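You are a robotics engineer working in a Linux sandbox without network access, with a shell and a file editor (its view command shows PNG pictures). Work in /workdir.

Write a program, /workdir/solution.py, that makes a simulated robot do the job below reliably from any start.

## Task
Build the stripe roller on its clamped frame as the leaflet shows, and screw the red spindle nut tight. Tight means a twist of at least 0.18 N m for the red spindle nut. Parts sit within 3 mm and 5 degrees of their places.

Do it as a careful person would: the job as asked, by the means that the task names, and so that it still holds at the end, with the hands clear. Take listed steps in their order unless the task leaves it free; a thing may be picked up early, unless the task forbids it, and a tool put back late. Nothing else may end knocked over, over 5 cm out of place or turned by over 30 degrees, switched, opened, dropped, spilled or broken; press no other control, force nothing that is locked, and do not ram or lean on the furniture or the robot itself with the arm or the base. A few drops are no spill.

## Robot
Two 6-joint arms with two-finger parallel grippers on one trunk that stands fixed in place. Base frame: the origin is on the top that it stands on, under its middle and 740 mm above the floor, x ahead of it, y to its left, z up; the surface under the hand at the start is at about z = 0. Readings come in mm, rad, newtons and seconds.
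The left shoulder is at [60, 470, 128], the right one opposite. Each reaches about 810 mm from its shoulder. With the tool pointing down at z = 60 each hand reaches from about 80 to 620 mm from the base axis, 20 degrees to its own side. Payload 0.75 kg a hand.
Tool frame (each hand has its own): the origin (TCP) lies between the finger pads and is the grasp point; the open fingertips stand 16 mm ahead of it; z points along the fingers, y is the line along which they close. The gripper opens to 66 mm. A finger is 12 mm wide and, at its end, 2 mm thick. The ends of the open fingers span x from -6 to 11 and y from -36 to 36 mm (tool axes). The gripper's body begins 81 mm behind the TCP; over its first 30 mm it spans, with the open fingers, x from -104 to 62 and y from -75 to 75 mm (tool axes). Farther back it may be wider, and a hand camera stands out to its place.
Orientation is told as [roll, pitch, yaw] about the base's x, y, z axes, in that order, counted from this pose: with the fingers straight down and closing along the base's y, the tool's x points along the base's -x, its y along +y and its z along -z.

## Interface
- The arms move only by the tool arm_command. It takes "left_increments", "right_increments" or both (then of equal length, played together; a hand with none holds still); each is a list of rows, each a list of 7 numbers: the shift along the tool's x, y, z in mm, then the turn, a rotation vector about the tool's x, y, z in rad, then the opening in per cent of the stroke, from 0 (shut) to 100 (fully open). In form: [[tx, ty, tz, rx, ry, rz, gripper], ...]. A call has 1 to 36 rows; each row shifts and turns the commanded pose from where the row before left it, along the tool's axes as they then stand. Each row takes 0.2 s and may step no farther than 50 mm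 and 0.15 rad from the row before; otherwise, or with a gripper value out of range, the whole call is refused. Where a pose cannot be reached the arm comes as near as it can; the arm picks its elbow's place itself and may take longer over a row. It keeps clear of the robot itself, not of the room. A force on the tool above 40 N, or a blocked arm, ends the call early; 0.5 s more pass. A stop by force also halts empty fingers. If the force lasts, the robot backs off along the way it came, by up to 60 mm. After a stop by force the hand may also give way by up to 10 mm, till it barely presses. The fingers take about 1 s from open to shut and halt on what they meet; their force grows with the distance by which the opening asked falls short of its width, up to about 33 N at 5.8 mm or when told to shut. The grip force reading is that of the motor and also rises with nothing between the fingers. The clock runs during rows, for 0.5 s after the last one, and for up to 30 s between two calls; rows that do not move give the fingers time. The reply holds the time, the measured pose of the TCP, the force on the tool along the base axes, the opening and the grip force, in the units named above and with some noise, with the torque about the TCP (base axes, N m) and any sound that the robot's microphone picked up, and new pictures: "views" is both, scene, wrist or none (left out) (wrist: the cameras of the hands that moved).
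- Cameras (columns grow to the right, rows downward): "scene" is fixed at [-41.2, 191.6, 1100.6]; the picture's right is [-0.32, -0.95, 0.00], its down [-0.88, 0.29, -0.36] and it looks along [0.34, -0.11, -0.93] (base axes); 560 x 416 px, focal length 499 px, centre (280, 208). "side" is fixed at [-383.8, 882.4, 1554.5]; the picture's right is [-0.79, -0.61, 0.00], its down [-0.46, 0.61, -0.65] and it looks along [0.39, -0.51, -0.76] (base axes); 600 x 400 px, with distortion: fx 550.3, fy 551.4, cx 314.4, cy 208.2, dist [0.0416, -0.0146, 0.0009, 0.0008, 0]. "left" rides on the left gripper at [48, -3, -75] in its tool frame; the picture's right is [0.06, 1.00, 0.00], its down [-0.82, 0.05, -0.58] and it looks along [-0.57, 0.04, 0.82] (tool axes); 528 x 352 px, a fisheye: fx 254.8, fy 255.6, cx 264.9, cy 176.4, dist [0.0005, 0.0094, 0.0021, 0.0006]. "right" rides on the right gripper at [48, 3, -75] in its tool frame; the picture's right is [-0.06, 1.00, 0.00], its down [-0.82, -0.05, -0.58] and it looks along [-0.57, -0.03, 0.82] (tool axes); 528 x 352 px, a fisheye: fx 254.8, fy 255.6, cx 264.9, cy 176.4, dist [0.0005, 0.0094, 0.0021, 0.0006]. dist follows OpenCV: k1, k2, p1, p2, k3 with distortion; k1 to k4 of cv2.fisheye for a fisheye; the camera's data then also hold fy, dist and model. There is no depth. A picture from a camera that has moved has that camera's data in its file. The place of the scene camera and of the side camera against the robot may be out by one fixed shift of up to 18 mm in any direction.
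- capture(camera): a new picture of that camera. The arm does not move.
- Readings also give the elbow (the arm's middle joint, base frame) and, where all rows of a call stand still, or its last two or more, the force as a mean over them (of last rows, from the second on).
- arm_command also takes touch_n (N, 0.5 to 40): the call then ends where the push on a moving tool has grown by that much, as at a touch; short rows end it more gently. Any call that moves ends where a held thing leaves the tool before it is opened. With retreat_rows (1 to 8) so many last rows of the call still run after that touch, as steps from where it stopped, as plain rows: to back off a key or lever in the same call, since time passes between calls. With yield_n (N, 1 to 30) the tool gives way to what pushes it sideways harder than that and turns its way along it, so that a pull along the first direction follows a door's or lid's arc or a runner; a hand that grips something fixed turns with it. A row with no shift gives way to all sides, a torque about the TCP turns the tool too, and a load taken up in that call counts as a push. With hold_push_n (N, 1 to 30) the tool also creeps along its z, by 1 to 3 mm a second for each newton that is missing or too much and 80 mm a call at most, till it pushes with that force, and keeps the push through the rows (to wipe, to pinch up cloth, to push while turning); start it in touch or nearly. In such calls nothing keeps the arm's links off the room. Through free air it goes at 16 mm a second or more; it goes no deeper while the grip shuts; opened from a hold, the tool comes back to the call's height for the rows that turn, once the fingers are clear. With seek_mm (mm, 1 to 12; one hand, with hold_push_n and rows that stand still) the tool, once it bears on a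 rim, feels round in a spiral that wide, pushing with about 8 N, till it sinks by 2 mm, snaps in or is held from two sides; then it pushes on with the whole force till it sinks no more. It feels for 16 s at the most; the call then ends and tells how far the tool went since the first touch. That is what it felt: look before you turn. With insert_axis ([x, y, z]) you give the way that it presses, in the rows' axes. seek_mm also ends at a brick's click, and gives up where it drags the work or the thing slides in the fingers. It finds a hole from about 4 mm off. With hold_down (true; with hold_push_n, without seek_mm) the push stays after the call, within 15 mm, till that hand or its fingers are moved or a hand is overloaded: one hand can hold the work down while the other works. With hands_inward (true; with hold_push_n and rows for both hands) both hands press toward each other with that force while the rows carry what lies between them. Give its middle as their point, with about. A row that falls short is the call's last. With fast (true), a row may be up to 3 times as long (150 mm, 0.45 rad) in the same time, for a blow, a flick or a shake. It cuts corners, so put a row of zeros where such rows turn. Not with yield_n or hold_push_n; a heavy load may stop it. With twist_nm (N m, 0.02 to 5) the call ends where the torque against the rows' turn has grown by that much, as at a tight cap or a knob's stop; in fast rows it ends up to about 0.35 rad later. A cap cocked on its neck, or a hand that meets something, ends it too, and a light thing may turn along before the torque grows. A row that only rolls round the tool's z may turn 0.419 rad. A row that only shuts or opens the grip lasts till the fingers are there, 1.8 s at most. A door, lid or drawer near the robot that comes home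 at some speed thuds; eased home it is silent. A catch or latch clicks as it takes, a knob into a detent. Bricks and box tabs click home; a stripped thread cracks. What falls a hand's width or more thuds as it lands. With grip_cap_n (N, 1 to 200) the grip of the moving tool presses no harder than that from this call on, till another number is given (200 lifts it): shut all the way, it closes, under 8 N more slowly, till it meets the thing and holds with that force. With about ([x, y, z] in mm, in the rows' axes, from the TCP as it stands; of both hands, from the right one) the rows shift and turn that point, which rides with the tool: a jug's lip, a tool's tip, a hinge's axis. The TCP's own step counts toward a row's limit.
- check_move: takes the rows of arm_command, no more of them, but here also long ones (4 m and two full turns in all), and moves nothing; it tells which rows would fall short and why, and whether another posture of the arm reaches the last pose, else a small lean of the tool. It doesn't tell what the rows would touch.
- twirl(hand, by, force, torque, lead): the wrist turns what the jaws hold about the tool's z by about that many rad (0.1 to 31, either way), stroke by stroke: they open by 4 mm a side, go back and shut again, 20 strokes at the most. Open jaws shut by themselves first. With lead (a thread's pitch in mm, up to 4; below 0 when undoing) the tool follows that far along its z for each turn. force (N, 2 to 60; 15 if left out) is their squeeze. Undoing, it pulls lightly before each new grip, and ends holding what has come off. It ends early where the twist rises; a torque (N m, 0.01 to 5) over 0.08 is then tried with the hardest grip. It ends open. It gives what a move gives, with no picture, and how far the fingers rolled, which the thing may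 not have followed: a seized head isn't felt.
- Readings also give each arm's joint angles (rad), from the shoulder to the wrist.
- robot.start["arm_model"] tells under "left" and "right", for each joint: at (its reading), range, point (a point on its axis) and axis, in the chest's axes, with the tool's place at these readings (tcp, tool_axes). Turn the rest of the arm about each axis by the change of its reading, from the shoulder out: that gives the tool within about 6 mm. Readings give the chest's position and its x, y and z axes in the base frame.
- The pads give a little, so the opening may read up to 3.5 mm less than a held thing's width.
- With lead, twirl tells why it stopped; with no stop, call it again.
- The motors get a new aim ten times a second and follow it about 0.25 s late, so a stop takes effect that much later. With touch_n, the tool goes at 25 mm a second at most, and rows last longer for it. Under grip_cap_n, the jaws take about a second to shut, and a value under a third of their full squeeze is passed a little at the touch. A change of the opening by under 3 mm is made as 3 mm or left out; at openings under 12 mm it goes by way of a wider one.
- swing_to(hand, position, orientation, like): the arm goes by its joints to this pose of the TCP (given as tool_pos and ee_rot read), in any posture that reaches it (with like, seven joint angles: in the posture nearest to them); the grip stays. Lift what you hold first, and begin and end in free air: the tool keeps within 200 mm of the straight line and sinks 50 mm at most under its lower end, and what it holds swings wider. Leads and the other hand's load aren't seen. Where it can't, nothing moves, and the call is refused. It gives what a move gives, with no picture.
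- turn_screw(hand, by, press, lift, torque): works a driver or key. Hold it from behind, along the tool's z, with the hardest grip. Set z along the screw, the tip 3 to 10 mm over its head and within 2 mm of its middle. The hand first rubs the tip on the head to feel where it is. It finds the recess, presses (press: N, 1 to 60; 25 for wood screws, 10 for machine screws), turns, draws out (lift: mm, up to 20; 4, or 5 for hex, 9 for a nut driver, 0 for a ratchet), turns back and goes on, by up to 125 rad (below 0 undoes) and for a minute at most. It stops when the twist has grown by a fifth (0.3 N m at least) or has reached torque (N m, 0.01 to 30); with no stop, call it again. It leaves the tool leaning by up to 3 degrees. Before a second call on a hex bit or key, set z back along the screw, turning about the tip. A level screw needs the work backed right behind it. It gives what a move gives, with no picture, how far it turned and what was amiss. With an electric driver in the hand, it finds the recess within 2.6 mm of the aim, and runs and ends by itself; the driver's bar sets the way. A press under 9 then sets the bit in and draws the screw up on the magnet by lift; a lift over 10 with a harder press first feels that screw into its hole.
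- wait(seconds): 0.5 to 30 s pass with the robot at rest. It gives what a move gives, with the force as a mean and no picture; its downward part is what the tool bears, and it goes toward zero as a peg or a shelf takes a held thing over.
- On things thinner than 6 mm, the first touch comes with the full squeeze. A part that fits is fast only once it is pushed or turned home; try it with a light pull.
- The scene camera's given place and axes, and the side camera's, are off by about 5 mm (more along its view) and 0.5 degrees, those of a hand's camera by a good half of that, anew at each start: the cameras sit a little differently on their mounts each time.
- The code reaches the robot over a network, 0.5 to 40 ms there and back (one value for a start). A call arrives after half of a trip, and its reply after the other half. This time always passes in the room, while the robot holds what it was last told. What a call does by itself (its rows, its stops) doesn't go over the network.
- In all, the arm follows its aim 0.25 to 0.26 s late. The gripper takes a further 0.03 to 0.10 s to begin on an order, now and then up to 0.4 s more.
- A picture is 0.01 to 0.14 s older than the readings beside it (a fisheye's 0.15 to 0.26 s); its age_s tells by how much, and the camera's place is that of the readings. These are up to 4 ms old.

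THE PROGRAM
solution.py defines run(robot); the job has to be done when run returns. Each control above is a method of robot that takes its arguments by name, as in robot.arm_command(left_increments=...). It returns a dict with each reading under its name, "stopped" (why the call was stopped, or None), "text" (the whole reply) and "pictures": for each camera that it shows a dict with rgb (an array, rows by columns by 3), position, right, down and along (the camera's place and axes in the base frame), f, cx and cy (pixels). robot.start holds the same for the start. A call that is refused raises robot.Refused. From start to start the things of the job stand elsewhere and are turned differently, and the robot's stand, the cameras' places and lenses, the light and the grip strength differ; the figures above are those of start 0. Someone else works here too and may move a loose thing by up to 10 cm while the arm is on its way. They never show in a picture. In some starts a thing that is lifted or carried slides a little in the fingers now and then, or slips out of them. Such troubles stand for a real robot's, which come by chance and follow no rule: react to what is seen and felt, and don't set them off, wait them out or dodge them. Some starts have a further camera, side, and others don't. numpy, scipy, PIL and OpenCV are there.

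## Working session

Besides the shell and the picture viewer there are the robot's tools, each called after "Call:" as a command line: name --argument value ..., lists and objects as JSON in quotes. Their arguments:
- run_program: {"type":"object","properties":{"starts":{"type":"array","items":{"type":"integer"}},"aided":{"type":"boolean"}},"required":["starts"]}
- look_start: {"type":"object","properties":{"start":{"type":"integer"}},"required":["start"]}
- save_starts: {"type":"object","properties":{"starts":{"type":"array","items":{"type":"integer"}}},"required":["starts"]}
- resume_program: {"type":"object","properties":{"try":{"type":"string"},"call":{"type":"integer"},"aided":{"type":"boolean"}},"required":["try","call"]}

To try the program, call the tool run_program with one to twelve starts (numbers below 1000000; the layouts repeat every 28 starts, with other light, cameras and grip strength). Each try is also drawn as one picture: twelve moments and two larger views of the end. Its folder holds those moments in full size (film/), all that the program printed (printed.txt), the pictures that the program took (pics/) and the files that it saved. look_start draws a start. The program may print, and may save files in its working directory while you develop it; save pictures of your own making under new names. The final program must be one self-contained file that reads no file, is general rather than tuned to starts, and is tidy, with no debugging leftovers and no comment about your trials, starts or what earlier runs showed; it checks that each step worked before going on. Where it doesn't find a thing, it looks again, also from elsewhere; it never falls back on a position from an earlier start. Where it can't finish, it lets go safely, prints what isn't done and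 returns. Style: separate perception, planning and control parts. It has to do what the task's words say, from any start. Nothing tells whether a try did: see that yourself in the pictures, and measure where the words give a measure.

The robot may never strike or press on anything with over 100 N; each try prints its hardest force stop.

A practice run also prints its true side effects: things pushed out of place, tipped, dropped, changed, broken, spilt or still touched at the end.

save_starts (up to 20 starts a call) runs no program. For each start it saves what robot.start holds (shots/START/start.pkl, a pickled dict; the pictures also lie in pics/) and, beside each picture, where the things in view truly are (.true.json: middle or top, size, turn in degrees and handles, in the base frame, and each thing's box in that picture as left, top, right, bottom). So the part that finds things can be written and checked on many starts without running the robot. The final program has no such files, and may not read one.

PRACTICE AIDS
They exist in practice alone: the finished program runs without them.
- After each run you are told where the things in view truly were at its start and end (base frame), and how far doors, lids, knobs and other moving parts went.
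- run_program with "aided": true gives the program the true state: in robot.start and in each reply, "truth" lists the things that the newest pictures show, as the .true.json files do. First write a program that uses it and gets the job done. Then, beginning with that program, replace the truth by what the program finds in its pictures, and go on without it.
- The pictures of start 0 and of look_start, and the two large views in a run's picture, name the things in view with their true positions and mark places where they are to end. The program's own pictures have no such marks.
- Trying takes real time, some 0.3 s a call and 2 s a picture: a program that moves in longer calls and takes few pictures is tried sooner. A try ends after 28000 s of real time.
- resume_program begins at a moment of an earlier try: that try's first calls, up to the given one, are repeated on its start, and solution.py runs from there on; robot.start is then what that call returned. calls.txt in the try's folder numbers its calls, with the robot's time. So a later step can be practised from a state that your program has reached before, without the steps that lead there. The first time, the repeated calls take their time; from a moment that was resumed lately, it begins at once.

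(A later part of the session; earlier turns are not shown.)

```bash
cd /workdir; cat src/00_head* src/10_geometry* src/60_job*
```

```text
"""Build the stripe roller on its clamped frame and screw the spindle nut tight.

Lengths are in mm and angles in rad, in the base frame unless said otherwise.
The file has five parts: geometry, perception, the model of the arms, planning and control.
"""
import heapq
import itertools
import math
from dataclasses import dataclass, field, replace

import cv2
import numpy as np
from scipy import ndimage
from scipy.spatial.transform import Rotation


@dataclass(frozen=True)
class Kind:
    """A sort of part: an upright cylinder with a bore. hue is its tint against the table."""
    name: str
    radius: float
    height: float
    bore: float
    hub: float = 0.0
    hue: float = None


ORANGE = Kind("orange end disc", 20.0, 10.0, 4.5, hue=-38.0)
YELLOW = Kind("wide yellow ring", 26.5, 26.0, 4.5, hub=11.0, hue=-80.0)
BLUE = Kind("narrow blue ring", 26.5, 13.0, 4.5, hub=11.0, hue=126.0)
BLACK = Kind("short black spacer", 13.0, 10.0, 4.5)
WHITE = Kind("long white spacer", 13.0, 20.0, 4.5)
NUT = Kind("red spindle nut", 16.0, 16.0, 3.85, hue=0.0)
CHAMFER = 1.3
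KINDS = (YELLOW, BLUE, ORANGE, NUT, WHITE, BLACK)

# The leaflet's order, from the collar up.
STEPS = (ORANGE, YELLOW, BLACK, BLUE, WHITE, BLUE, BLACK, YELLOW, ORANGE, NUT)

# The frame, along its board from the board's middle, and above the table.
BOARD_HALF = np.array([120.0, 35.5])
BOARD_TOP = 12.0
SPINDLE_ALONG = 80.5
SPINDLE_RADIUS = 4.0
COLLAR_TOP = 42.0
SPINDLE_SHOULDER = 178.0
SPINDLE_TOP = 199.0
HANDLE_ALONG = (-130.0, -16.0)
HANDLE_HEIGHT = 110.0

# A leaflet stands like a tent.
LEAFLET_HALF_WIDTH = 210.0
LEAFLET_DEPTH = 227.0
LEAFLET_HEIGHT = 312.0

# The part of the table where things are looked for: x from, x to, y from, y to.
WORK_AREA = (-10.0, 600.0, -630.0, 330.0)

# The robot.
POST_FOOT = 48.0
ARM_BASES = {"left": np.array([60.0, 470.0]), "right": np.array([60.0, -470.0])}
ARM_FOOT = 105.0
FINGERTIP = 16.0
FULL_OPENING = 66.0


# --------------------------------------------------------------------------------------
# Geometry
# --------------------------------------------------------------------------------------

UP = np.array([0.0, 0.0, 1.0])
POINTING_DOWN = np.diag([-1.0, 1.0, -1.0])


def rotation(vector):
    """The matrix of a rotation vector."""
    x, y, z = vector
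    angle = math.sqrt(x * x + y * y + z * z)
    if angle < 1e-12:
        return np.eye(3)
    x, y, z = x / angle, y / angle, z / angle
    c, s = math.cos(angle), math.sin(angle)
    t = 1.0 - c
    return np.array([[t * x * x + c, t * x * y - s * z, t * x * z + s * y],
                     [t * x * y + s * z, t * y * y + c, t * y * z - s * x],
                     [t * x * z - s * y, t * y * z + s * x, t * z * z + c]])


def rotation_vector(matrix):
    return Rotation.from_matrix(matrix).as_rotvec()


def orthonormal(matrix):
    u, _, vt = np.linalg.svd(matrix)
    return u @ vt


def unit(vectors):
    return vectors / np.maximum(np.linalg.norm(vectors, axis=-1, keepdims=True), 1e-9)


def at_height(xy, z):
    xy = np.asarray(xy, float)[..., :2]
    return np.concatenate([xy, np.broadcast_to(z, xy.shape[:-1])[..., None]], -1)


def heading(angle):
    """Level unit vectors at these angles from the x axis."""
    return np.stack([np.cos(angle), np.sin(angle), np.zeros_like(angle)], -1)


def around(count):
    return heading(np.linspace(0.0, 2 * np.pi, count, endpoint=False))


def distance_xy(a, b):
    return float(np.hypot(a[0] - b[0], a[1] - b[1]))


@dataclass
class Pose:
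    """A place and three axes (the columns of a matrix)."""
    position: np.ndarray
    axes: np.ndarray

    def to_world(self, points):
        return self.position + np.asarray(points, float) @ self.axes.T

    def to_local(self, points):
        return (np.asarray(points, float) - self.position) @ self.axes

    def carrying(self, local):
        return Pose(self.to_world(local.position), self.axes @ local.axes)

    def seeing(self, other):
        return Pose(self.to_local(other.position), self.axes.T @ other.axes)

    def shifted(self, shift):
        return Pose(self.position + shift, self.axes)


class Lens:
    """Turns points in a camera's axes into pixels, and pixels into rays."""

    def __init__(self, picture):
        self.focal = np.array([picture["f"], picture.get("fy", picture["f"])])
        self.centre = np.array([picture["cx"], picture["cy"]]) - 0.5
        self.fisheye = picture.get("model") == "fisheye"
        self.k = np.array(picture.get("dist", [0.0] * 5), float)

    def _fisheye_gain(self, angle):
        k, t = self.k, angle * angle
        return 1 + t * (k[0] + t * (k[1] + t * (k[2] + t * k[3])))

    def pixels(self, points):
        if self.fisheye:
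            off_axis = np.hypot(points[..., 0], points[..., 1]) + 1e-9
            angle = np.arctan2(off_axis, points[..., 2])
            flat = points[..., :2] * (angle * self._fisheye_gain(angle) / off_axis)[..., None]
        else:
            k = self.k
            x, y = (points[..., i] / np.maximum(points[..., 2], 1.0) for i in (0, 1))
            r = x * x + y * y
            gain = 1 + r * (k[0] + r * (k[1] + r * k[4]))
            flat = np.stack([x * gain + 2 * k[2] * x * y + k[3] * (r + 2 * x * x),
                             y * gain + k[2] * (r + 2 * y * y) + 2 * k[3] * x * y], -1)
        return flat * self.focal + self.centre

    def fisheye_rays(self, pixels):
        flat = (np.asarray(pixels, float) - self.centre) / self.focal
        seen = np.linalg.norm(flat, axis=-1, keepdims=True) + 1e-9
        angle = seen
        for _ in range(8):
            angle = seen / self._fisheye_gain(angle)
        return np.concatenate([flat * np.sin(angle) / seen, np.cos(angle)], -1)


# --------------------------------------------------------------------------------------
# The job
# --------------------------------------------------------------------------------------

# Places to look from: radius, bearing, height, roll and tilt.
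SURVEYS = {
    "right": ((280, 0.2, 290, -0.9, 0.0), (330, 0.6, 280, 1.2, 0.0), (400, 0.75, 270, -1.0, -0.15),
              (330, 1.0, 290, -2.0, -0.25), (370, 1.1, 260, 0.0, 0.25), (420, 1.2, 270, 1.5, 0.1)),
    "left": ((350, 1.0, 270, -0.5, 0.2), (420, 0.95, 260, -1.6, 0.0), (450, 1.3, 240, -0.2, 0.25),
             (400, 1.25, 200, 0.7, 0.0), (430, 1.1, 150, -0.9, -0.15)),
}
OVER_SPINDLE = SPINDLE_TOP + 55.0
LOWEST_ON_SPINDLE = SPINDLE_TOP - 72.0
ENTERED = SPINDLE_TOP - 8.0
TRIES = 8

ROLL_END = 2.75
REGRIP_HEIGHT = 22.0
LIGHT_GRIP, FULL_GRIP = 20.0, 200.0
WRIST_STIFFNESS = 5.0
TWIST_NEEDED, TWIST_WANTED = 0.22, 0.3


class Job:
    """Surveys the table, then mounts the parts one by one."""

    def __init__(self, robot):
        self.robot = robot
        self.world = World(robot.start)
        self.hands = {side: Hand(robot, self.world, side) for side in ("left", "right")}
        self.right = self.hands["right"]
        self.scene_view = None
        self.on_spindle = False

    def build(self):
        self.persist(self.survey)
        self.persist(self.locate_spindle)
        self.persist(self.clear_around_spindle)
        for kind in STEPS[:-1]:
            self.persist(self.mount, kind)
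        self.persist(self.start_nut)
        self.persist(self.tighten_nut)
        self.persist(self.withdraw)

    def persist(self, step, *arguments):
        for _ in range(TRIES):
            try:
                return step(*arguments)
            except Setback as setback:
                reason = setback
                print("Trying again:", reason)
        raise Unfinished(reason)

    def use(self, side):
        """This hand, once the other is out of its way."""
        for hand in self.hands.values():
            if hand.side != side:
                hand.park()
        return self.hands[side]

    def withdraw(self):
        self.leave_spindle()
        self.use("right").park()

    # Looking

    def look_at_scene(self):
        picture = self.robot.capture(camera="scene")["pictures"]["scene"]
        self.world.note(self.world.scene, None, picture)
        self.scene_view = self.world.view(self.world.scene, None, picture)
        return picture

    def read_layout(self, views):
        layout = self.world.layout
        self.world.layout = Layout(find_frame(views) or layout.frame, find_leaflets(views) or layout.leaflets)

    def tour(self, side):
        """Take a hand to each place to look from; gives its camera, joints and picture there."""
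        hand = self.use(side)
        for place in SURVEYS[side]:
            joints = hand.planner().posture(*place)
            if hand.can_stand_at(joints):
                hand.travel(joints, FULL_OPENING)
                yield hand.model, hand.joints, hand.picture()

    def survey(self):
        """Find the fixed things and the parts, and calibrate both arms on the parts."""
        world = self.world
        self.read_layout([world.view(world.scene, None, self.robot.start["pictures"]["scene"])])
        self.use("right").park()
        looks = [(world.scene, None, self.look_at_scene())]
        self.read_layout([self.scene_view])
        for side in ("left", "right"):
            for rank, (arm, joints, picture) in enumerate(self.tour(side)):
                if rank < 2:
                    world.note_fingertips(arm, picture)
                world.note_roughly(arm, joints, picture)
                looks.append((arm, joints, picture))
        self.read_layout([world.view(*look) for look in looks])
        if world.layout.frame is None:
            raise Setback("the frame is not to be seen")
        world.shots = [shot for shot in world.shots if shot.joints is None and shot.camera is not world.scene]
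        for look in looks:
            world.note(*look)
        world.calibrate()

    def beside_spindle(self, back=0.0, aside=0.0, height=OVER_SPINDLE):
        """The right arm's posture over the spindle, or drawn back from it or aside."""
        tip = self.world.spindle()
        outward = tip[:2] - ARM_BASES["right"]
        axes = tool_axes(math.atan2(outward[1], outward[0]))
        return self.right.chain.inverse(Pose(at_height(tip, height) + axes @ [back, aside, 0.0], axes))

    def locate_spindle(self):
        hand, world = self.use("right"), self.world
        world.note_spindle(hand.joints, world.layout.frame.pose().to_world([SPINDLE_ALONG, 0.0, 0.0]))
        views = []
        for back, aside in ((0, 40), (0, -40), (15, 0), (-20, 25), (-20, -25), (30, 50), (30, -50)):
            hand.travel(self.beside_spindle(back, aside, OVER_SPINDLE - 10.0))
            views.append(hand.view())
            xy = find_spindle(views, world.spindle()[:2]) if len(views) > 2 else None
            if xy is not None:
                return world.note_spindle(hand.joints, xy)
        raise Setback("the spindle is not to be seen")

    def search(self, kind):
        """Look for a part from the scene camera, then from the hands."""
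        self.withdraw()
        self.look_at_scene()
        for side in ("right", "left"):
            if self.world.parts_of(kind):
                return
            for look in self.tour(side):
                self.world.note(*look)
                if self.world.parts_of(kind):
                    return

    # Parts on the table

    def choose(self, kind):
        """The part of this kind that is easiest to take, with its grasp."""
        if not self.world.parts_of(kind):
            self.search(kind)
        choices = [(part, choose_grasp(self.world, part)) for part in self.world.parts_of(kind)]
        choices = [(part, grasp) for part, grasp in choices if grasp]
        if not choices:
            raise Setback(f"no {kind.name} is found within reach")
        return max(choices, key=lambda choice: (choice[0].quality > 0.6, choice[1].is_ready_for_spindle(),
                                                choice[1].score))

    def pick(self, part, grasp):
        """Look again from above the part, take it and lift it."""
        hand, world, kind = self.use(grasp.side), self.world, part.kind
        hand.travel(grasp.joints, grasp.opening)
        picture = hand.picture()
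        near = [found for seen, found in world.note(hand.model, hand.joints, picture)
                if seen.kind is kind and distance_xy(seen.top, part.top) < 12.0]
        if not near:
            world.forget(part)
            raise Setback(f"the {kind.name} is not where it was")
        part = near[0]
        world.calibrate(2)
        top, _ = fit_standing(world.view(hand.model, hand.joints, picture), kind, part.top)
        arrived = hand.descend(grasp.pose(top), (18.0, 7.0, 0.0)) and hand.miss()[2] > -4.5
        if arrived:
            hand.set_opening(0.0)
        if not (arrived and hand.grips(kind)):
            hand.set_opening(grasp.opening)
            hand.rise(grasp.pose(top, HOVER))
            raise Setback(f"the fingers missed the {kind.name}")
        hand.load, hand.held = kind, hand.pose().seeing(Pose(top, np.eye(3)))
        hand.held.position[1] = 0.0
        world.forget(part)
        hand.rise(grasp.pose(top, HOVER))

    def is_bare(self, xy):
        return looks_bare(self.scene_view, YELLOW, at_height(xy, 0.0))

    def set_aside(self, grasp):
        """Put the held part down where the right hand can take it upright."""
        hand, kind = self.hands[grasp.side], grasp.kind
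        found = find_free_spot(self.world, grasp, hand.pose().position, self.is_bare)
        if found is None:
            raise Unfinished(f"there is no free place for the {kind.name}")
        xy, setting = found
        hand.travel(setting.joints)
        hand.descend(setting.pose(xy, -1.0), (18.0, 7.0, 0.0))
        hand.release(setting.opening)
        self.world.parts.append(Part(kind, at_height(xy, kind.height), quality=1.0))
        hand.rise(setting.pose(xy, HOVER))

    def clear_around_spindle(self):
        """Move away the parts that the growing roller would put out of reach."""
        for part in list(self.world.parts):
            if distance_xy(part.top, self.world.spindle()) < 115.0:
                later = choose_grasp(self.world, part, stack_top=SPINDLE_SHOULDER)
                now = choose_grasp(self.world, part) if not later or later.room < 6.0 else None
                if now and (not later or now.room > later.room + 2.0):
                    self.pick(part, now)
                    self.set_aside(now)

    def fetch(self, kind):
        """End with a part of this kind upright in the right hand."""
        for _ in range(3):
            if self.right.load is kind:
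                return
            part, grasp = self.choose(kind)
            self.pick(part, grasp)
            if not grasp.is_ready_for_spindle():
                self.set_aside(grasp)
        if self.right.load is not kind:
            raise Setback(f"the {kind.name} can't be taken upright")

    # Parts on the spindle

    def in_line(self, underside):
        """The tool's pose that has the held part upright on the spindle's axis, its underside this high."""
        hand = self.right
        tool = hand.chain.pose(self.beside_spindle())
        axes = rotation(np.cross(tool.axes @ hand.held.axes[:, 2], UP)) @ tool.axes
        return Pose(at_height(self.world.spindle(), underside + hand.load.height) - axes @ hand.held.position, axes)

    def underside(self):
        hand = self.right
        return hand.pose().carrying(hand.held).to_world([0.0, 0.0, -hand.load.height])

    def leave_spindle(self):
        if self.on_spindle:
            hand, aim = self.right, self.right.aim()
            self.on_spindle = False
            hand.rise(Pose(at_height(aim.position, max(OVER_SPINDLE - 10.0, aim.position[2])), aim.axes), 15.0)

    def enter(self, kind):
        """Bring a part over the spindle, see how it sits in the fingers, and lower it over the tip."""
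        self.leave_spindle()
        self.fetch(kind)
        hand = self.use("right")
        hand.travel(self.beside_spindle())
        hand.held = find_held(View(hand.picture(), hand.model.on_carrier()), kind, hand.held)[0] or hand.held
        self.on_spindle = True
        hand.descend(self.in_line(SPINDLE_TOP), (18.0, 10.0, 4.0))
        hand.retrim(turn=0.0)
        hand.slide(self.in_line(SPINDLE_TOP - 14.0), 2.5)
        if self.underside()[2] > ENTERED:
            hand.rest(3, hold_push_n=6.0, seek_mm=4.0)
        if self.underside()[2] > ENTERED:
            raise Setback(f"the {kind.name} doesn't go over the spindle's tip")

    def inspect(self, kind, top):
        hand = self.right
        self.leave_spindle()
        hand.travel(self.beside_spindle(90.0), FULL_OPENING)
        found, quality = find_on_spindle(hand.view(), kind, self.world.spindle(), [top])
        print("    seated", kind.name, found - at_height(self.world.spindle(), top), quality)

    def mount(self, kind):
        """Take a part as far down the spindle as the hand can go, and let it come to its seat."""
        hand, world = self.right, self.world
        self.enter(kind)
        seat = self.in_line(world.stack_top())
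        lowest = max(LOWEST_ON_SPINDLE, seat.position[2])
        way = hand.pose().position[2] - lowest
        for rest in np.linspace(way, 0.0, math.ceil(max(way, 0.1) / 35.0) + 1)[1:]:
            hand.retrim(0.5, 0.5, 0.0)
            hand.slide(Pose(at_height(seat.position, lowest + rest), seat.axes), 6.0)
        hand.release(2 * kind.radius + 22.0)
        self.inspect(kind, world.stack_top() + kind.height)
        world.stack.append(kind)
        self.look_at_scene()

    # The nut

    def start_nut(self):
        """Set the nut on the thread, turn it back, then forward under a light push so that it catches."""
        hand = self.right
        self.enter(NUT)
        about = [float(hand.held.position[0]), 0.0, 0.0]
        for roll in (-ROLL_END, 0.0, ROLL_END):
            hand.roll_to(roll, 0.14, hold_push_n=3.0, about=about)
        self.nut_axis = self.underside()
        hand.release(2 * NUT.radius + 10.0)

    def regrip_nut(self, roll, grip):
        hand = self.right
        hand.release(2 * NUT.radius + 10.0)
        hand.roll_to(roll, 0.41)
        axes = hand.aim().axes
        hand.settle(Pose(at_height(self.nut_axis, self.world.stack_top() + REGRIP_HEIGHT),
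                         rotation(np.cross(axes[:, 2], -UP)) @ axes), 1.5)
        hand.set_opening(0.0, grip_cap_n=grip)
        if not hand.grips(NUT):
            raise Setback("the fingers missed the nut")

    def wind_nut(self, idle_twist):
        """Turn the nut on in small steps till it is tight; gives the highest twist."""
        hand = self.right
        self.regrip_nut(0.0, FULL_GRIP)
        most = 0.0
        for _ in range(12):
            twist = abs(hand.twist) - idle_twist
            most = max(most, twist)
            if most > TWIST_WANTED or hand.aimed[5] > 0.45:
                break
            hand.roll(np.clip((TWIST_WANTED + 0.04 - twist) / WRIST_STIFFNESS, 0.02, 0.06), 0.03)
        return most

    def tighten_nut(self):
        hand = self.right
        idle_twists, wound = [], 0
        for _ in range(16):
            self.regrip_nut(-ROLL_END, LIGHT_GRIP)
            if hand.roll_to(ROLL_END, 0.25, twist_nm=0.1):
                idle_twists.append(abs(hand.twist))
                continue
            twist = self.wind_nut(np.median(idle_twists or [0.08]))
            print("    wound", twist, idle_twists)
            wound += twist > TWIST_NEEDED
            if twist > TWIST_WANTED or wound > 1:
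                hand.release(2 * NUT.radius + 22.0)
                return self.inspect(NUT, self.world.stack_top() + NUT.height)
        raise Unfinished("the nut doesn't get tight")


def run(robot):
    job = Job(robot)
    try:
        job.build()
    except (Unfinished, robot.Refused) as trouble:
        print("Not done:", trouble)
```

```bash
cd /workdir; cat src/50_control*; cat dev/wrap.py
```

```text
# --------------------------------------------------------------------------------------
# Control
# --------------------------------------------------------------------------------------

MOST_ROWS = 36
PARKED = (250.0, 0.0, 300.0, 0.0)

# A joint rests behind its command by its friction, and the shoulder sinks under the arm's weight.
JOINT_FRICTION = np.array([0.002, 0.009, 0.006, 0.0, 0.003, 0.002])
FRICTION_TRAVEL = 0.008
SHOULDER_SAG = np.array([0.0, -0.023, 0.0, 0.0, 0.0, 0.0])
MOST_TRIM = np.array([9.0, 9.0, 14.0, 0.05, 0.05, 0.05])


class Setback(Exception):
    """A step did not work, and may be tried again."""


class Unfinished(Exception):
    """The job cannot be carried on."""


class Hand:
    """Moves one arm. Goals are true poses; the trim makes up for what the arm still misses them by.

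    load is the kind of part that it carries, and held that part's top face in the tool's axes.
    """

    def __init__(self, robot, world, side):
        self.robot, self.world, self.side = robot, world, side
        self.model = world.arms[side]
        self.chain = self.model.chain
        self.asked_opening = FULL_OPENING
        self.load = self.held = None
        self.parked = False
        self.trim, self.drag = np.zeros(6), np.zeros(6)
        self._take_reply(robot.start, restart=True)

    # Readings

    def _take_reply(self, reply, restart):
        """Note the readings. After a call that ended elsewhere than told, go on from where the arm is."""
        measured = read_pose(reply, self.side)
        readings = np.array(reply[f"{self.side}_joint angles"])[MOVING_JOINTS]
        finer = self.chain.inverse(measured, readings)
        self.joints = readings if finer is None else finer
        self.opening = reply[f"{self.side}_opening"]
        self.twist = float(np.array(reply[f"{self.side}_wrist_torque"]) @ -measured.axes[:, 2])
        if restart:
            self.command, self.aimed = measured, self.joints

    def pose(self):
        return self.chain.pose(self.model.true_joints(self.joints))

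    def aim(self):
        return self.chain.pose(self.model.true_joints(self.aimed))

    def miss(self):
        """From the tool to where it was aimed: the shift, then the turn."""
        aim, tool = self.aim(), self.pose()
        return np.r_[aim.position - tool.position, rotation_vector(aim.axes @ tool.axes.T)]

    def grips(self, kind):
        return 2 * kind.radius - 7.0 < self.opening < 2 * kind.radius + 2.0

    def picture(self):
        return self.robot.capture(camera=self.side)["pictures"][self.side]

    def view(self):
        return self.world.view(self.model, self.joints, self.picture())

    def planner(self):
        return Planner(self.world, self.side, 2 * self.load.radius if self.load else self.asked_opening, self.load)

    # Rows

    def _rows_to(self, true_joints):
        """The rows to a near posture, with friction, sag and the trim made up for."""
        joints = self.model.read_joints(true_joints)
        self.drag = (self.drag + (joints - self.aimed) / FRICTION_TRAVEL).clip(-1.0, 1.0)
        self.aimed = joints
        pose = self.chain.pose(joints + JOINT_FRICTION * self.drag + SHOULDER_SAG * self.chain.weight_levers(joints))
        pose = Pose(pose.position + self.trim[:3], rotation(self.trim[3:]) @ pose.axes)
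        move, self.command = self.command.seeing(pose), pose
        turn = rotation_vector(move.axes)
        count = math.ceil(max(np.linalg.norm(move.position) / 48.0, np.linalg.norm(turn) / 0.145, 1e-6))
        return [[*(move.position / count) @ rotation(turn * i / count), *(turn / count)] for i in range(count)]

    def _play(self, rows, still=0, **options):
        """Play rows with the opening asked; tells whether they all ran."""
        opening = 100 * self.asked_opening / FULL_OPENING
        rows = [[float(value) for value in (*row, opening)] for row in rows + [np.zeros(6)] * still]
        for first in range(0, len(rows), MOST_ROWS):
            reply = self.robot.arm_command(**{f"{self.side}_increments": rows[first:first + MOST_ROWS]}, **options)
            cut_short = bool(reply["stopped"]) or any("out of reach" in key for key in reply)
            self._take_reply(reply, restart=cut_short or "hold_push_n" in options)
            if cut_short:
                break
        if self.load and cut_short and rows[0][:6] != [0.0] * 6:
            self.rest(2)
        if self.load and not self.grips(self.load):
            kind, self.load = self.load, None
            raise Setback(f"the {kind.name} slipped out of the fingers")
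        return not cut_short

    def rest(self, rows, **options):
        return self._play([], rows, **options)

    def set_opening(self, opening, **options):
        self.asked_opening = min(opening, FULL_OPENING)
        self.rest(2, **options)

    def release(self, opening):
        self.load = None
        self.set_opening(opening)

    # Moves

    def travel(self, goal, opening=None):
        """Go to a posture by a clear way, and have the fingers at this opening there."""
        self.parked = False
        self.asked_opening = max(self.asked_opening, opening or 0.0)
        planner = self.planner()
        route = planner.route(self.model.true_joints(self.aimed), goal)
        if route is None:
            raise Setback(f"the {self.side} arm finds no way")
        rows, self.trim = [], np.zeros(6)
        for start, end in zip(route, route[1:]):
            rows += [row for joints in planner.paced(start, end) for row in self._rows_to(joints)] + [np.zeros(6)]
        if not self._play(rows, still=1):
            raise Setback(f"the {self.side} arm was stopped on its way")
        if opening and opening < self.asked_opening - 2.0:
            self.set_opening(opening)

    def can_stand_at(self, joints):
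        return joints is not None and self.planner().clearances([joints]).min() > 10.0

    def park(self):
        if not self.parked:
            self.travel(self.planner().posture(*PARKED), None if self.load else FULL_OPENING)
            self.parked = True

    def slide(self, goal, step=10.0, still=1):
        """Go straight to a true pose, so many mm a row; tells whether all rows ran."""
        start, joints = self.aim(), self.model.true_joints(self.aimed)
        shift, turn = goal.position - start.position, rotation_vector(goal.axes @ start.axes.T)
        count = math.ceil(max(np.linalg.norm(shift) / step, np.linalg.norm(turn) / 0.05, 1e-6))
        postures = []
        for share in np.linspace(0.0, 1.0, count + 1)[1:]:
            joints = self.chain.inverse(Pose(start.position + share * shift, rotation(share * turn) @ start.axes), joints)
            if joints is None:
                return False
            postures.append(joints)
        return self._play([row for joints in postures for row in self._rows_to(joints)], still)

    def retrim(self, level=1.0, upright=1.0, turn=0.7):
        """Add these shares of the present miss to the trim."""
        self.trim = (self.trim + self.miss() * [level, level, upright, turn, turn, turn]).clip(-MOST_TRIM, MOST_TRIM)

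    def descend(self, goal, stages):
        """Come down on a goal by way of these heights above it, trimming at each."""
        self.retrim(upright=0.0)
        for rank, height in enumerate(stages):
            drop = self.pose().position[2] - goal.position[2] - height
            if rank and drop < 0.5:
                continue
            if rank:
                self.retrim()
            if not self.slide(goal.shifted(height * UP), np.clip(drop / 3, 1.5, 8.0)):
                return False
        return True

    def rise(self, goal, step=10.0):
        self.trim = np.zeros(6)
        self.slide(goal, step, still=0)

    def settle(self, goal, within):
        """Trim until the tool rests so near a goal."""
        for _ in range(5):
            self.slide(goal)
            if np.abs(self.miss()[:3]).max() < within:
                return
            self.retrim()

    def roll(self, angle, step, **options):
        """Turn about the tool's z, so many rad a row; tells whether all rows ran."""
        count = max(1, math.ceil(abs(angle) / step))
        self.command = Pose(self.command.position, self.command.axes @ rotation(angle * UP))
        self.aimed = self.aimed + [0, 0, 0, 0, 0, self.chain.mirror * angle]
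        return self._play([[0, 0, 0, 0, 0, angle / count]] * count, still=1, **options)

    def roll_to(self, roll, step, **options):
        return self.roll(self.chain.mirror * (roll - self.aimed[5]), step, **options)

# ======== development wrapper
import pickle as _pk, signal as _sg, time as _tm, traceback as _tb, os as _os
np.set_printoptions(precision=2, suppress=True, linewidth=200)
_plain_run = run
REPLAY = None
class _Log:
    def __init__(s, robot):
        s.r = robot; s.Refused = robot.Refused; s.start = robot.start; s.old = []
        if REPLAY:
            old = _pk.load(open(REPLAY[0], 'rb')); s.start = old[0][2]; s.old = old[1:REPLAY[1] + 1]
        s.log = [('start', {}, s.start)]
    def __getattr__(s, name):
        def call(**kw):
            if s.old:
                n, k, r = s.old.pop(0)
                if n != name: print('REPLAY MISMATCH', len(s.log), n, name)
            else:
                r = getattr(s.r, name)(**kw)
            s.log.append((name, kw, r))
            side = kw.get('hand') or ('left' if 'left_increments' in kw else 'right')
            if 't' in r and name != 'capture':
                opts = {k: v for k, v in kw.items() if 'increments' not in k}
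                odd = {k: v for k, v in r.items() if not k.startswith(('left_', 'right_', 'chest', 'stopped', 'stops so', 'hardest')) and 'joints allow' not in k and k not in ('t', 'text', 'pictures', 'stopped', 'truth')}
                print(f" #{len(s.log)-1} t{r['t']:.0f} {side[0]} n{len(kw.get(side+'_increments', []))} {r[side+'_tool_pos']} op{r[side+'_opening']} g{r[side+'_finger_force']} F{r[side+'_ft_force']} Tz{r[side+'_wrist_torque'][2]}", opts or '', r['stopped'] or '', odd or '')
            else:
                print(f" #{len(s.log)-1} pic {kw.get('camera')}")
            return r
        return call
def _trace(cls, name, show):
    f = getattr(cls, name) if cls else globals()[name]
    def g(*a, **k):
        r = f(*a, **k)
        try:
            t = show(r, *a, **k)
            if t: print('   ', name, t)
        except Exception as e: print('trace error', name, repr(e))
        return r
    if cls: setattr(cls, name, g)
    else: globals()[name] = g
def _short(k): return k.name.split()[1 if k not in (ORANGE, NUT) else 0]
_trace(Hand, 'slide', lambda r, h, *a, **k: f"miss {h.miss()[:3]} {np.degrees(h.miss()[3:])} trim {h.trim[:3]} z {h.pose().position[2]:.1f}")
_trace(World, 'note_roughly', lambda r, *a: f"{r} pairs")
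_trace(Job, 'survey', lambda r, j: f"{j.world.layout}\n" + ' '.join(f"{_short(p.kind)}{p.top[:2].round(1)}q{p.quality:.2f}" for p in j.world.parts) + ''.join(f"\n {s} {m.errors[:3]} {np.degrees(m.errors[3:])}" for s, m in j.world.arms.items()))
_trace(World, 'note_spindle', lambda r, w, j, xy: f"{xy}")
_trace(Job, 'choose', lambda r, j, kind: f"== {kind.name} {r[0].top} {r[1].side} tilt {r[1].tilt} room {r[1].room:.1f} open {r[1].opening}")
_trace(None, 'find_held', lambda r, v, kind, e: f"expected {e.position} {np.degrees(e.axes[:2, 2])} " + (f"got {r[0].position} {np.degrees(r[0].axes[:2, 2])} q{r[1]:.2f}" if r[0] else 'NONE'))
_trace(Job, 'enter', lambda r, j, k: f"underside {j.underside() - j.world.spindle()}")
def _alarm(*a): raise TimeoutError('watchdog')
def run(robot):
    import sys, io
    _sg.signal(_sg.SIGALRM, _alarm); _sg.alarm(WATCHDOG)
    log = _Log(robot); t0 = _tm.time(); out = sys.stdout; sys.stdout = open('trace.txt', 'w', buffering=1)
    try:
        _plain_run(log)
    except Exception:
        print('CRASH', _tb.format_exc()[-700:].replace('\n', ' | '))
    finally:
        _sg.alarm(0); _pk.dump(log.log, open('log.pkl', 'wb')); sys.stdout.close(); sys.stdout = out
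        for line in open('trace.txt'):
            if not line.startswith((' ', 'stroke')) and 'q0.' not in line or 'leant' in line or 'wound' in line: print(line.rstrip()[-260:] if not line.startswith('CRASH') else line)
        print('real', round(_tm.time() - t0), 'cpu', round(_tm.process_time()))
WATCHDOG = 4000
```

```bash
cd /workdir; cat src/20_perception*
```

```text
# --------------------------------------------------------------------------------------
# Perception
# --------------------------------------------------------------------------------------

GRID = 2.0
WOOD_HUE = -46.0


def told_place(picture):
    axes = np.column_stack([picture["right"], picture["down"], picture["along"]])
    return Pose(np.array(picture["position"], float), orthonormal(axes))


def table_grid(area, step):
    x0, x1, y0, y1 = area
    return np.stack(np.meshgrid(np.arange(x0, x1, step), np.arange(y0, y1, step),
                                indexing="ij"), -1)


def sample(image, pixels):
    """An image's values at these pixels, of any shape."""
    shape = pixels.shape[:-1]
    table = pixels.reshape(shape[0], -1, 2).astype(np.float32)
    values = cv2.remap(image, table, None, cv2.INTER_LINEAR, borderMode=cv2.BORDER_REPLICATE)
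    return values.reshape(shape + image.shape[2:])


class View:
    """A picture with its camera's place. Colours are told against the table's own."""

    def __init__(self, picture, place):
        self.lens = Lens(picture)
        self.place = place
        self.rgb = cv2.GaussianBlur(np.asarray(picture["rgb"], np.float32), (0, 0), 0.7)
        logs = np.log(self.rgb + 12.0)
        self.light = logs.mean(-1)
        tint = logs[..., [0, 2]] - logs[..., [1]]
        table_tint, self.table_light = self._table_tone(tint)
        self.tint = tint - table_tint
        self.saturation = np.linalg.norm(self.tint, axis=-1)
        self.hue = np.degrees(np.arctan2(self.tint[..., 1], self.tint[..., 0]))

    def _table_tone(self, tint):
        usual = np.array([0.0, -0.11], np.float32)
        points = at_height(table_grid((60, 480, -560, 250), 8.0), 0.0).reshape(-1, 3)
        pixels = self.pixels(points[self.shows(points)])
        if len(pixels) < 50:
            return usual, np.median(self.light)
        tints, light = sample(tint, pixels), sample(self.light, pixels)
        plain = np.linalg.norm(tints - usual, axis=-1) < 0.2
        plain &= light > np.percentile(light, 70) - 0.4
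        if plain.sum() < 20:
            return usual, np.median(light)
        return np.median(tints[plain], 0), np.median(light[plain])

    def pixels(self, points):
        return self.lens.pixels(self.place.to_local(points))

    def inside(self, pixels, margin=1.0):
        rows, columns = self.light.shape
        within = np.all((pixels > margin) & (pixels < [columns - 1 - margin, rows - 1 - margin]), -1)
        if self.lens.fisheye:
            within &= np.linalg.norm(pixels - self.lens.centre, axis=-1) < 0.5 * columns - margin
        return within

    def shows(self, points):
        return self.inside(self.pixels(points))

    def scale(self, point):
        """Pixels per mm at a point."""
        return self.lens.focal[0] / np.linalg.norm(point - self.place.position)

    def tinted(self, hue, spread=16.0):
        off = (self.hue - hue + 180.0) % 360.0 - 180.0
        return np.minimum(self.saturation, 0.6) * np.exp(-0.5 * (off / spread) ** 2)

    def looks_like_table(self):
        return (self.saturation < 0.1) & (np.abs(self.light - self.table_light + 0.15) < 0.45)


# ---- Fitting outlines to edges

FAINT_EDGE = 4.0


@dataclass
class Fit:
    """The fitted numbers and, for each point of the outline, how well an edge runs along it."""
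    values: np.ndarray
    support: np.ndarray


def nearest_edges(image, pixels, normals, reach):
    """How far along each normal the strongest near edge lies, and how strong it is."""
    steps = np.arange(-reach - 1.0, reach + 1.01, 0.5)
    profiles = sample(image, pixels[:, None] + normals[:, None] * steps[None, :, None])
    slopes = np.linalg.norm(profiles[:, 2:] - profiles[:, :-2], axis=-1)
    steps = steps[1:-1]
    best = np.argmax(slopes * np.exp(-0.5 * (steps / reach) ** 2), 1).clip(1, len(steps) - 2)
    before, peak, after = (slopes[np.arange(len(pixels)), best + i] for i in (-1, 0, 1))
    between = 0.5 * (before - after) / np.minimum(before - 2 * peak + after, -1e-6)
    return steps[best] + 0.5 * between.clip(-1, 1), peak


def edge_agreement(image, pixels, normals):
    """1 where a clear edge runs square to the normal, -1 where it runs along it, 0 for none."""
    across, along = (((sample(image, pixels + 0.5 * way) - sample(image, pixels - 0.5 * way)) ** 2).sum(-1)
                     for way in (normals, normals[:, ::-1] * [-1, 1]))
    return (across - along) / (across + along + FAINT_EDGE ** 2)


def fit_outline(view, outline, guess, spread, reach):
    """Fit outline(values), pairs of pixels close together along it, to the picture's edges.

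    spread tells how far each value may be from its guess; reach is the first search in pixels.
    """
    guess, spread = np.asarray(guess, float), np.asarray(spread, float)
    values = guess.copy()
    for width in (reach, max(0.6 * reach, 1.5), max(0.3 * reach, 1.5), 1.5):
        pixels, onward = outline(values)
        normals = unit(onward - pixels)[:, ::-1] * [-1, 1]
        offsets, strength = nearest_edges(view.rgb, pixels, normals, width)
        agreement = edge_agreement(view.rgb, pixels + normals * offsets[:, None], normals)
        agreement = agreement * view.inside(pixels)
        trust = np.maximum(agreement, 0.0) ** 2 * np.minimum(strength / (4 * FAINT_EDGE), 1.0)
        slopes = np.stack([((outline(values + 0.01 * step)[0] - pixels) * normals).sum(1) / 0.01
                           for step in np.diag(spread)], 1)
        change = np.zeros(len(values))
        for _ in range(4):
            weights = 3.0 * trust / (1 + ((offsets - slopes @ change) / (0.3 * width)) ** 2)
            change = np.linalg.solve(slopes.T @ (slopes * weights[:, None]) + np.eye(len(values)),
                                     slopes.T @ (weights * offsets) - (values - guess) / spread)
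        values += change * spread
    return Fit(values, agreement * (np.abs(offsets - slopes @ change) < 1.0))


RIM_POINTS = 40


def part_edges(kind, top, eye, close_up):
    """Pairs of points, in the part's own axes, on the circles that show as edges from eye.

    Close up, the near side of the upper rim shows as two edges, and the lower rim takes its place.
    """
    spokes = around(RIM_POINTS)
    eye = top.to_local(eye)
    near_side = spokes @ eye > 1.3 * kind.radius
    upper, lower = (spokes * kind.radius - depth * UP for depth in (CHAMFER, kind.height - CHAMFER))
    circles = [np.where(near_side[:, None] & close_up, lower, upper), spokes * kind.bore - CHAMFER * UP]
    circles += [spokes * kind.hub] * bool(kind.hub) + [lower[near_side]] * (not close_up)
    points = np.vstack(circles)
    return np.stack([points, points @ rotation(0.01 * UP).T])


def fit_part(view, kind, top_of, guess, spread, reach):
    """Fit a part whose top face has the pose top_of(values); gives that pose and a quality."""
    top = top_of(np.asarray(guess, float))
    edges = part_edges(kind, top, view.place.position, view.scale(top.position) > 2.2)
    fit = fit_outline(view, lambda values: view.pixels(top_of(values).to_world(edges)),
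                      guess, spread, reach)
    rim, bore = fit.support[:2 * RIM_POINTS].reshape(2, -1).mean(1).clip(0, 1)
    return top_of(fit.values), math.sqrt(rim * min(rim, bore + 0.15))


# ---- The frame and the leaflets


@dataclass
class Footprint:
    """A place on the table with a heading."""
    middle: np.ndarray
    yaw: float

    def pose(self):
        return Pose(at_height(self.middle, 0.0), rotation(self.yaw * UP))


def evidence_map(views, evidence, grid, height):
    """The mean of what the views say, from -1 to 1, about each place of a level plane."""
    total, count = 0.0, 1e-3
    for view in views:
        pixels = view.pixels(at_height(grid, height))
        said = sample(evidence(view).astype(np.float32), pixels) * view.inside(pixels)
        total, count = total + said, count + np.abs(said)
    return (total / np.maximum(count, 1.0)).astype(np.float32)


def best_placing(plane, grid, yaws, pattern):
    """The score and the footprint at which a pattern, drawn at the heading 0, best fits a map."""
    cells = at_height(table_grid((-240, 241, -240, 241), grid[1, 0, 0] - grid[0, 0, 0]), 0.0)
    best = (-np.inf, None)
    for yaw in yaws:
        along, across, _ = np.moveaxis(cells @ rotation(yaw * UP), -1, 0)
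        kernel = pattern(along, across).astype(np.float32)
        scores = cv2.filter2D(plane, -1, kernel / np.abs(kernel).sum(), borderType=cv2.BORDER_CONSTANT)
        cell = np.unravel_index(scores.argmax(), scores.shape)
        if scores[cell] > best[0]:
            best = (float(scores[cell]), Footprint(grid[cell], yaw))
    return best


def wood_or_table(view):
    return np.clip(view.tinted(WOOD_HUE, 11.0) / 0.2, 0, 1) - view.looks_like_table()


def board_pattern(along, across):
    beyond = np.maximum(np.abs(along) - BOARD_HALF[0], np.abs(across) - BOARD_HALF[1])
    return np.clip(-beyond / 2.0, -1, 1) * (beyond < 20)


def board_edges(board, eye):
    """Pairs of points on the board's silhouette, in its own axes."""
    eye = board.pose().to_local(eye)
    edges = []
    for axis, count in ((0, 16), (1, 40)):
        for side in (-1, 1):
            points = np.zeros((2, count, 3))
            points[..., axis] = side * BOARD_HALF[axis]
            points[..., 1 - axis] = np.linspace(-0.95, 0.95, count) * BOARD_HALF[1 - axis] + [[0], [1]]
            points[..., 2] = 0.0 if side * eye[axis] > BOARD_HALF[axis] else BOARD_TOP
            edges.append(points)
    return np.concatenate(edges, 1)


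def fit_board(view, board):
    edges = board_edges(board, view.place.position)
    return fit_outline(view, lambda v: view.pixels(Footprint(v[:2], v[2]).pose().to_world(edges)),
                       [*board.middle, board.yaw], (4.0, 4.0, 0.03),
                       max(2.0, 4.0 * view.scale(at_height(board.middle, 0.0))))


def find_frame(views):
    """The board's footprint, headed from the handle toward the spindle; None if not seen."""
    grid = table_grid(WORK_AREA, 4.0)
    score, board = best_placing(evidence_map(views, wood_or_table, grid, BOARD_TOP), grid,
                                np.radians(np.arange(0, 180, 3)), board_pattern)
    if score < 0.45:
        return None
    fits = sorted((fit_board(view, board) for view in views), key=lambda fit: -fit.support.mean())
    x, y, yaw = np.median([fit.values for fit in fits[:3]], 0)
    handle = np.linspace([HANDLE_ALONG[0], 0, HANDLE_HEIGHT], [HANDLE_ALONG[1], 0, HANDLE_HEIGHT], 20)
    handle = handle[:, None] + np.outer(np.arange(-24, 25, 8), [0, 1, 0])

    def redness(board):
        line = board.pose().to_world(handle)
        return sum(sample(view.tinted(NUT.hue), view.pixels(line)).mean() for view in views)

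    return max((Footprint(np.array([x, y]), yaw + turn) for turn in (0.0, np.pi)), key=redness)


def paper_or_table(view):
    brighter = np.clip((view.light - view.table_light - 0.2) / 0.1, -1, 1)
    return brighter * (view.saturation < 0.16) * (view.light > view.table_light - 0.6)


def leaflet_pattern(along, across):
    beyond = np.maximum(-along, np.abs(across) - LEAFLET_HALF_WIDTH)
    return np.clip(-beyond / 2.0, -1, 1) * (beyond < 28) * (along < 28)


def slide_to_ends(views, leaflet):
    """The leaflet moved along its front edge to where both slanting sides of its face show."""
    shifts = np.arange(-90.0, 91.0, 1.5)
    slant = np.outer(np.linspace(0.02, 0.45, 24), [0.5 * LEAFLET_DEPTH, 0.0, LEAFLET_HEIGHT])
    score = np.zeros(len(shifts))
    for view, side in itertools.product(views, (-1, 1)):
        inner, outer = (view.pixels(leaflet.pose().to_world(
            slant + np.outer(shifts + side * (LEAFLET_HALF_WIDTH + step), [0, 1, 0])[:, None])) for step in (-4, 4))
        paper = sample(view.light, inner) > view.table_light + 0.2
        step = (sample(view.light, inner) - sample(view.light, outer)).clip(-0.3, 0.3)
        score += (step * paper * view.inside(outer)).mean(1)
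    shift = shifts[ndimage.gaussian_filter1d(score, 2.0).argmax()]
    return Footprint(leaflet.pose().to_world([0.0, shift, 0.0])[:2], leaflet.yaw)


def find_leaflets(views):
    """The middles of the leaflets' front edges, headed away from the robot."""
    grid = table_grid((380, 620, -700, 800), 4.0)
    plane = evidence_map(views, paper_or_table, grid, 0.0)
    found = []
    for _ in range(2):
        score, leaflet = best_placing(plane, grid, np.radians(np.arange(-24, 25, 1.5)), leaflet_pattern)
        if score < 0.15:
            break
        leaflet = slide_to_ends(views, leaflet)
        if all(abs(leaflet.middle[1] - other.middle[1]) > 2 * LEAFLET_HALF_WIDTH for other in found):
            found.append(leaflet)
        plane[np.abs(grid[..., 1] - leaflet.middle[1]) < LEAFLET_HALF_WIDTH + 40] = 0.0
    return found


@dataclass
class Layout:
    """Where the fixed things stand."""
    frame: Footprint = None
    leaflets: list = field(default_factory=list)

    def is_open_table(self, xy):
        points = at_height(xy, 0.0)
        free = np.linalg.norm(points, axis=-1) > POST_FOOT
        for base in ARM_BASES.values():
            free &= np.linalg.norm(points[..., :2] - base, axis=-1) > ARM_FOOT
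        if self.frame:
            free &= np.any(np.abs(self.frame.pose().to_local(points)[..., :2]) > BOARD_HALF, -1)
        for leaflet in self.leaflets:
            along, across, _ = np.moveaxis(leaflet.pose().to_local(points), -1, 0)
            free &= (along < 0) | (np.abs(across) > LEAFLET_HALF_WIDTH + 0.6 * along)
        return free


# ---- Parts on the table


@dataclass
class Sighting:
    """A part seen upright; top is the middle of its top face."""
    kind: Kind
    top: np.ndarray
    contrast: float
    quality: float


def roundness(view, kind, grid):
    """How well the edges round each place of the grid run along this kind's circles."""
    plane = sample(view.rgb, view.pixels(at_height(grid, kind.height)))
    dx, dy = (cv2.Sobel(plane, -1, order, 1 - order, scale=0.125) for order in (0, 1))
    energy = (dx * dx + dy * dy).sum(-1) + FAINT_EDGE ** 2
    doubled = ((dx * dx - dy * dy).sum(-1) / energy, (2 * dx * dy).sum(-1) / energy)
    x, y = np.moveaxis(table_grid((-30, 31, -30, 31), GRID), -1, 0)
    rings = [np.exp(-0.5 * ((np.hypot(x, y) - radius) / 1.2) ** 2)
             for radius in (kind.radius, kind.hub or kind.bore)]
    circles = sum(0.5 * ring / ring.sum() for ring in rings)
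    return sum(cv2.filter2D(edges, -1, circles * wave(2 * np.arctan2(y, x)))
               for edges, wave in zip(doubled, (np.cos, np.sin)))


def has_tone(view, kind, top):
    """Whether a top face here has this kind's colour."""
    face = view.pixels(top + around(24) * 0.5 * (kind.radius + max(kind.hub, kind.bore)))
    if kind.hue is not None:
        return np.percentile(sample(view.tinted(kind.hue), face), 35) > 0.13
    beside = view.pixels(top + around(24) * (kind.radius + 5.0))
    brighter = np.median(sample(view.light, face)) - np.median(sample(view.light, beside))
    grey = all(np.median(sample(view.saturation, ring)) < 0.18 for ring in (face, beside))
    return grey and (brighter > 0.22) == (kind is WHITE)


def looks_bare(view, kind, top):
    """Whether the bare table shows where a part's top face would be."""
    face = top + around(24) * 0.7 * kind.radius
    table = sample(view.looks_like_table().astype(np.float32), view.pixels(face))
    return view.shows(face).all() and table.mean() > 0.85


def fit_standing(view, kind, guess, reach=3.0):
    """The middle of an upright part's top face, at the height of the guess, and the quality."""
    eye = view.place.position
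    top, quality = fit_part(
        view, kind, lambda v: Pose(eye + (at_height(v, guess[2]) - eye) * (1 + v[2]), np.eye(3)),
        (guess[0], guess[1], 0.0), (4.0, 4.0, 0.02), max(2.0, reach * view.scale(guess)))
    ray = top.position - eye
    return eye + ray * (guess[2] - eye[2]) / ray[2], quality


def find_parts(view, layout):
    """The parts that stand upright on the open table."""
    eye = view.place.position
    sight = 1.4 * eye[2]
    area = (max(WORK_AREA[0], eye[0] - sight), min(WORK_AREA[1], eye[0] + sight),
            max(WORK_AREA[2], eye[1] - sight), min(WORK_AREA[3], eye[1] + sight))
    if area[1] - area[0] < 20 or area[3] - area[2] < 20:
        return []
    grid = table_grid(area, GRID)
    shown = view.shows(at_height(grid, 10.0)) & layout.is_open_table(grid)
    shown &= np.linalg.norm(grid - eye[:2], axis=-1) < sight
    found = []
    for kind in KINDS:
        score = roundness(view, kind, grid) * shown
        for cell in np.argwhere((score == ndimage.maximum_filter(score, 9)) & (score > 0.38)):
            guess = at_height(grid[tuple(cell)], kind.height)
            if has_tone(view, kind, guess):
                top, quality = fit_standing(view, kind, guess)
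                if quality > 0.5 and has_tone(view, kind, top):
                    found.append(Sighting(kind, top, float(score[tuple(cell)]), quality))
    found.sort(key=lambda seen: -seen.quality * seen.kind.radius ** 0.3)
    return [seen for rank, seen in enumerate(found)
            if all(distance_xy(seen.top, other.top) > other.kind.radius for other in found[:rank])]


# ---- The hand's own fingertips

# The open finger's silhouette in the tool's axes: near flank, two corners, far flank.
FINGER_OUTLINE = np.array([[12.9, 40.0, -3.0], [8.8, 33.0, 16.0], [-1.7, 33.0, 16.0], [-4.9, 33.0, -3.0]])


def find_fingertips(view):
    """For a view placed in the tool's axes: each fingertip's place and the ray it is seen on."""
    seen = []
    for side in (-1, 1):
        corners = FINGER_OUTLINE * [1, side, 1]
        share = np.linspace(0.15, 0.85, 12)[:, None] + np.array([0.0, 0.01])[:, None, None]
        edges = view.pixels(np.concatenate([a + share * (b - a) for a, b in zip(corners, corners[1:])], 1))
        outward = unit(edges[1] - edges[0])[:, ::-1] * [-side, side]
        shifts = table_grid((-26, 27, -26, 27), 1.0).reshape(-1, 1, 2)
        step = (sample(view.light, edges[0] + shifts + 2 * outward)
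                - sample(view.light, edges[0] + shifts - 2 * outward))
        guess = shifts[step.clip(-0.3, 0.3).mean(1).argmax(), 0]
        fit = fit_outline(view, lambda shift: edges + shift, guess, (2.0, 2.0), 2.0)
        if fit.support.reshape(3, -1).mean(1).min() > 0.6:
            tip = corners[1:3].mean(0)
            seen.append((tip, view.lens.fisheye_rays(view.pixels(tip) + fit.values)))
    return seen


# ---- The spindle


def spindle_profile(view, xy, offsets):
    """The way square to the line of sight, and how clearly the shaft shows at offsets along it."""
    sideways = np.cross(UP, unit((at_height(xy, 0.0) - view.place.position) * [1, 1, 0]))
    shaft = at_height(np.tile(xy, (48, 1)), np.linspace(SPINDLE_SHOULDER - 75, SPINDLE_SHOULDER - 4, 48))

    def edge(at):
        sides = [sample(view.rgb, view.pixels(shaft + (at + step)[:, None, None] * sideways))
                 for step in (-0.3, 0.3)]
        stretches = (sides[1] - sides[0]).reshape(len(at), 6, -1, 3).mean(2)
        return np.sqrt(np.linalg.norm(stretches, axis=-1)).mean(1)

    return sideways[:2], np.sqrt(edge(offsets - SPINDLE_RADIUS) * edge(offsets + SPINDLE_RADIUS))


def find_spindle(views, guess):
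    """Where the spindle stands, from its outline in views from several sides; None if unclear."""
    offsets = np.arange(-10.0, 10.01, 0.1)
    shifts = table_grid((-7, 7, -7, 7), 0.1).reshape(-1, 2)
    scores = []
    for view in views:
        sideways, profile = spindle_profile(view, guess, offsets)
        scores.append(np.interp(shifts @ sideways, offsets, profile / np.median(profile)))
    best = np.mean(scores, 0).argmax()
    return guess + shifts[best] if np.median(scores, 0)[best] > 1.3 else None



# ---- Parts in the hand and on the spindle


def find_held(view, kind, expected):
    """For a view placed in the tool's axes: the pose of the held part's top face, or None."""
    def top_of(values):
        return Pose(expected.position + values[:3], rotation([0.0, values[3], 0.0]) @ expected.axes)

    reach = 3.0 * view.scale(expected.position)
    best, best_quality = None, 0.45
    for guesses in ([(0, 0, 0)], itertools.product((-6, 0, 6), (-4, 2, 8), (-0.25, 0.0, 0.25))):
        for x, z, lean in guesses:
            top, quality = fit_part(view, kind, top_of, (x, 0.0, z, lean), (3.0, 1.5, 3.0, 0.03), reach)
            if quality > best_quality:
                best, best_quality = top, quality
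        if best_quality > 0.7:
            break
    return best, best_quality


def find_on_spindle(view, kind, xy, heights):
    """The height of the top face of a part on the spindle, searched near these heights, and the quality."""
    fits = [fit_part(view, kind, lambda top: Pose(top, np.eye(3)), at_height(xy, height), (0.7, 0.7, 3.0),
                     2.5 * view.scale(at_height(xy, height))) for height in heights]
    top, quality = max(fits, key=lambda fit: fit[1])
    return top.position, quality
```

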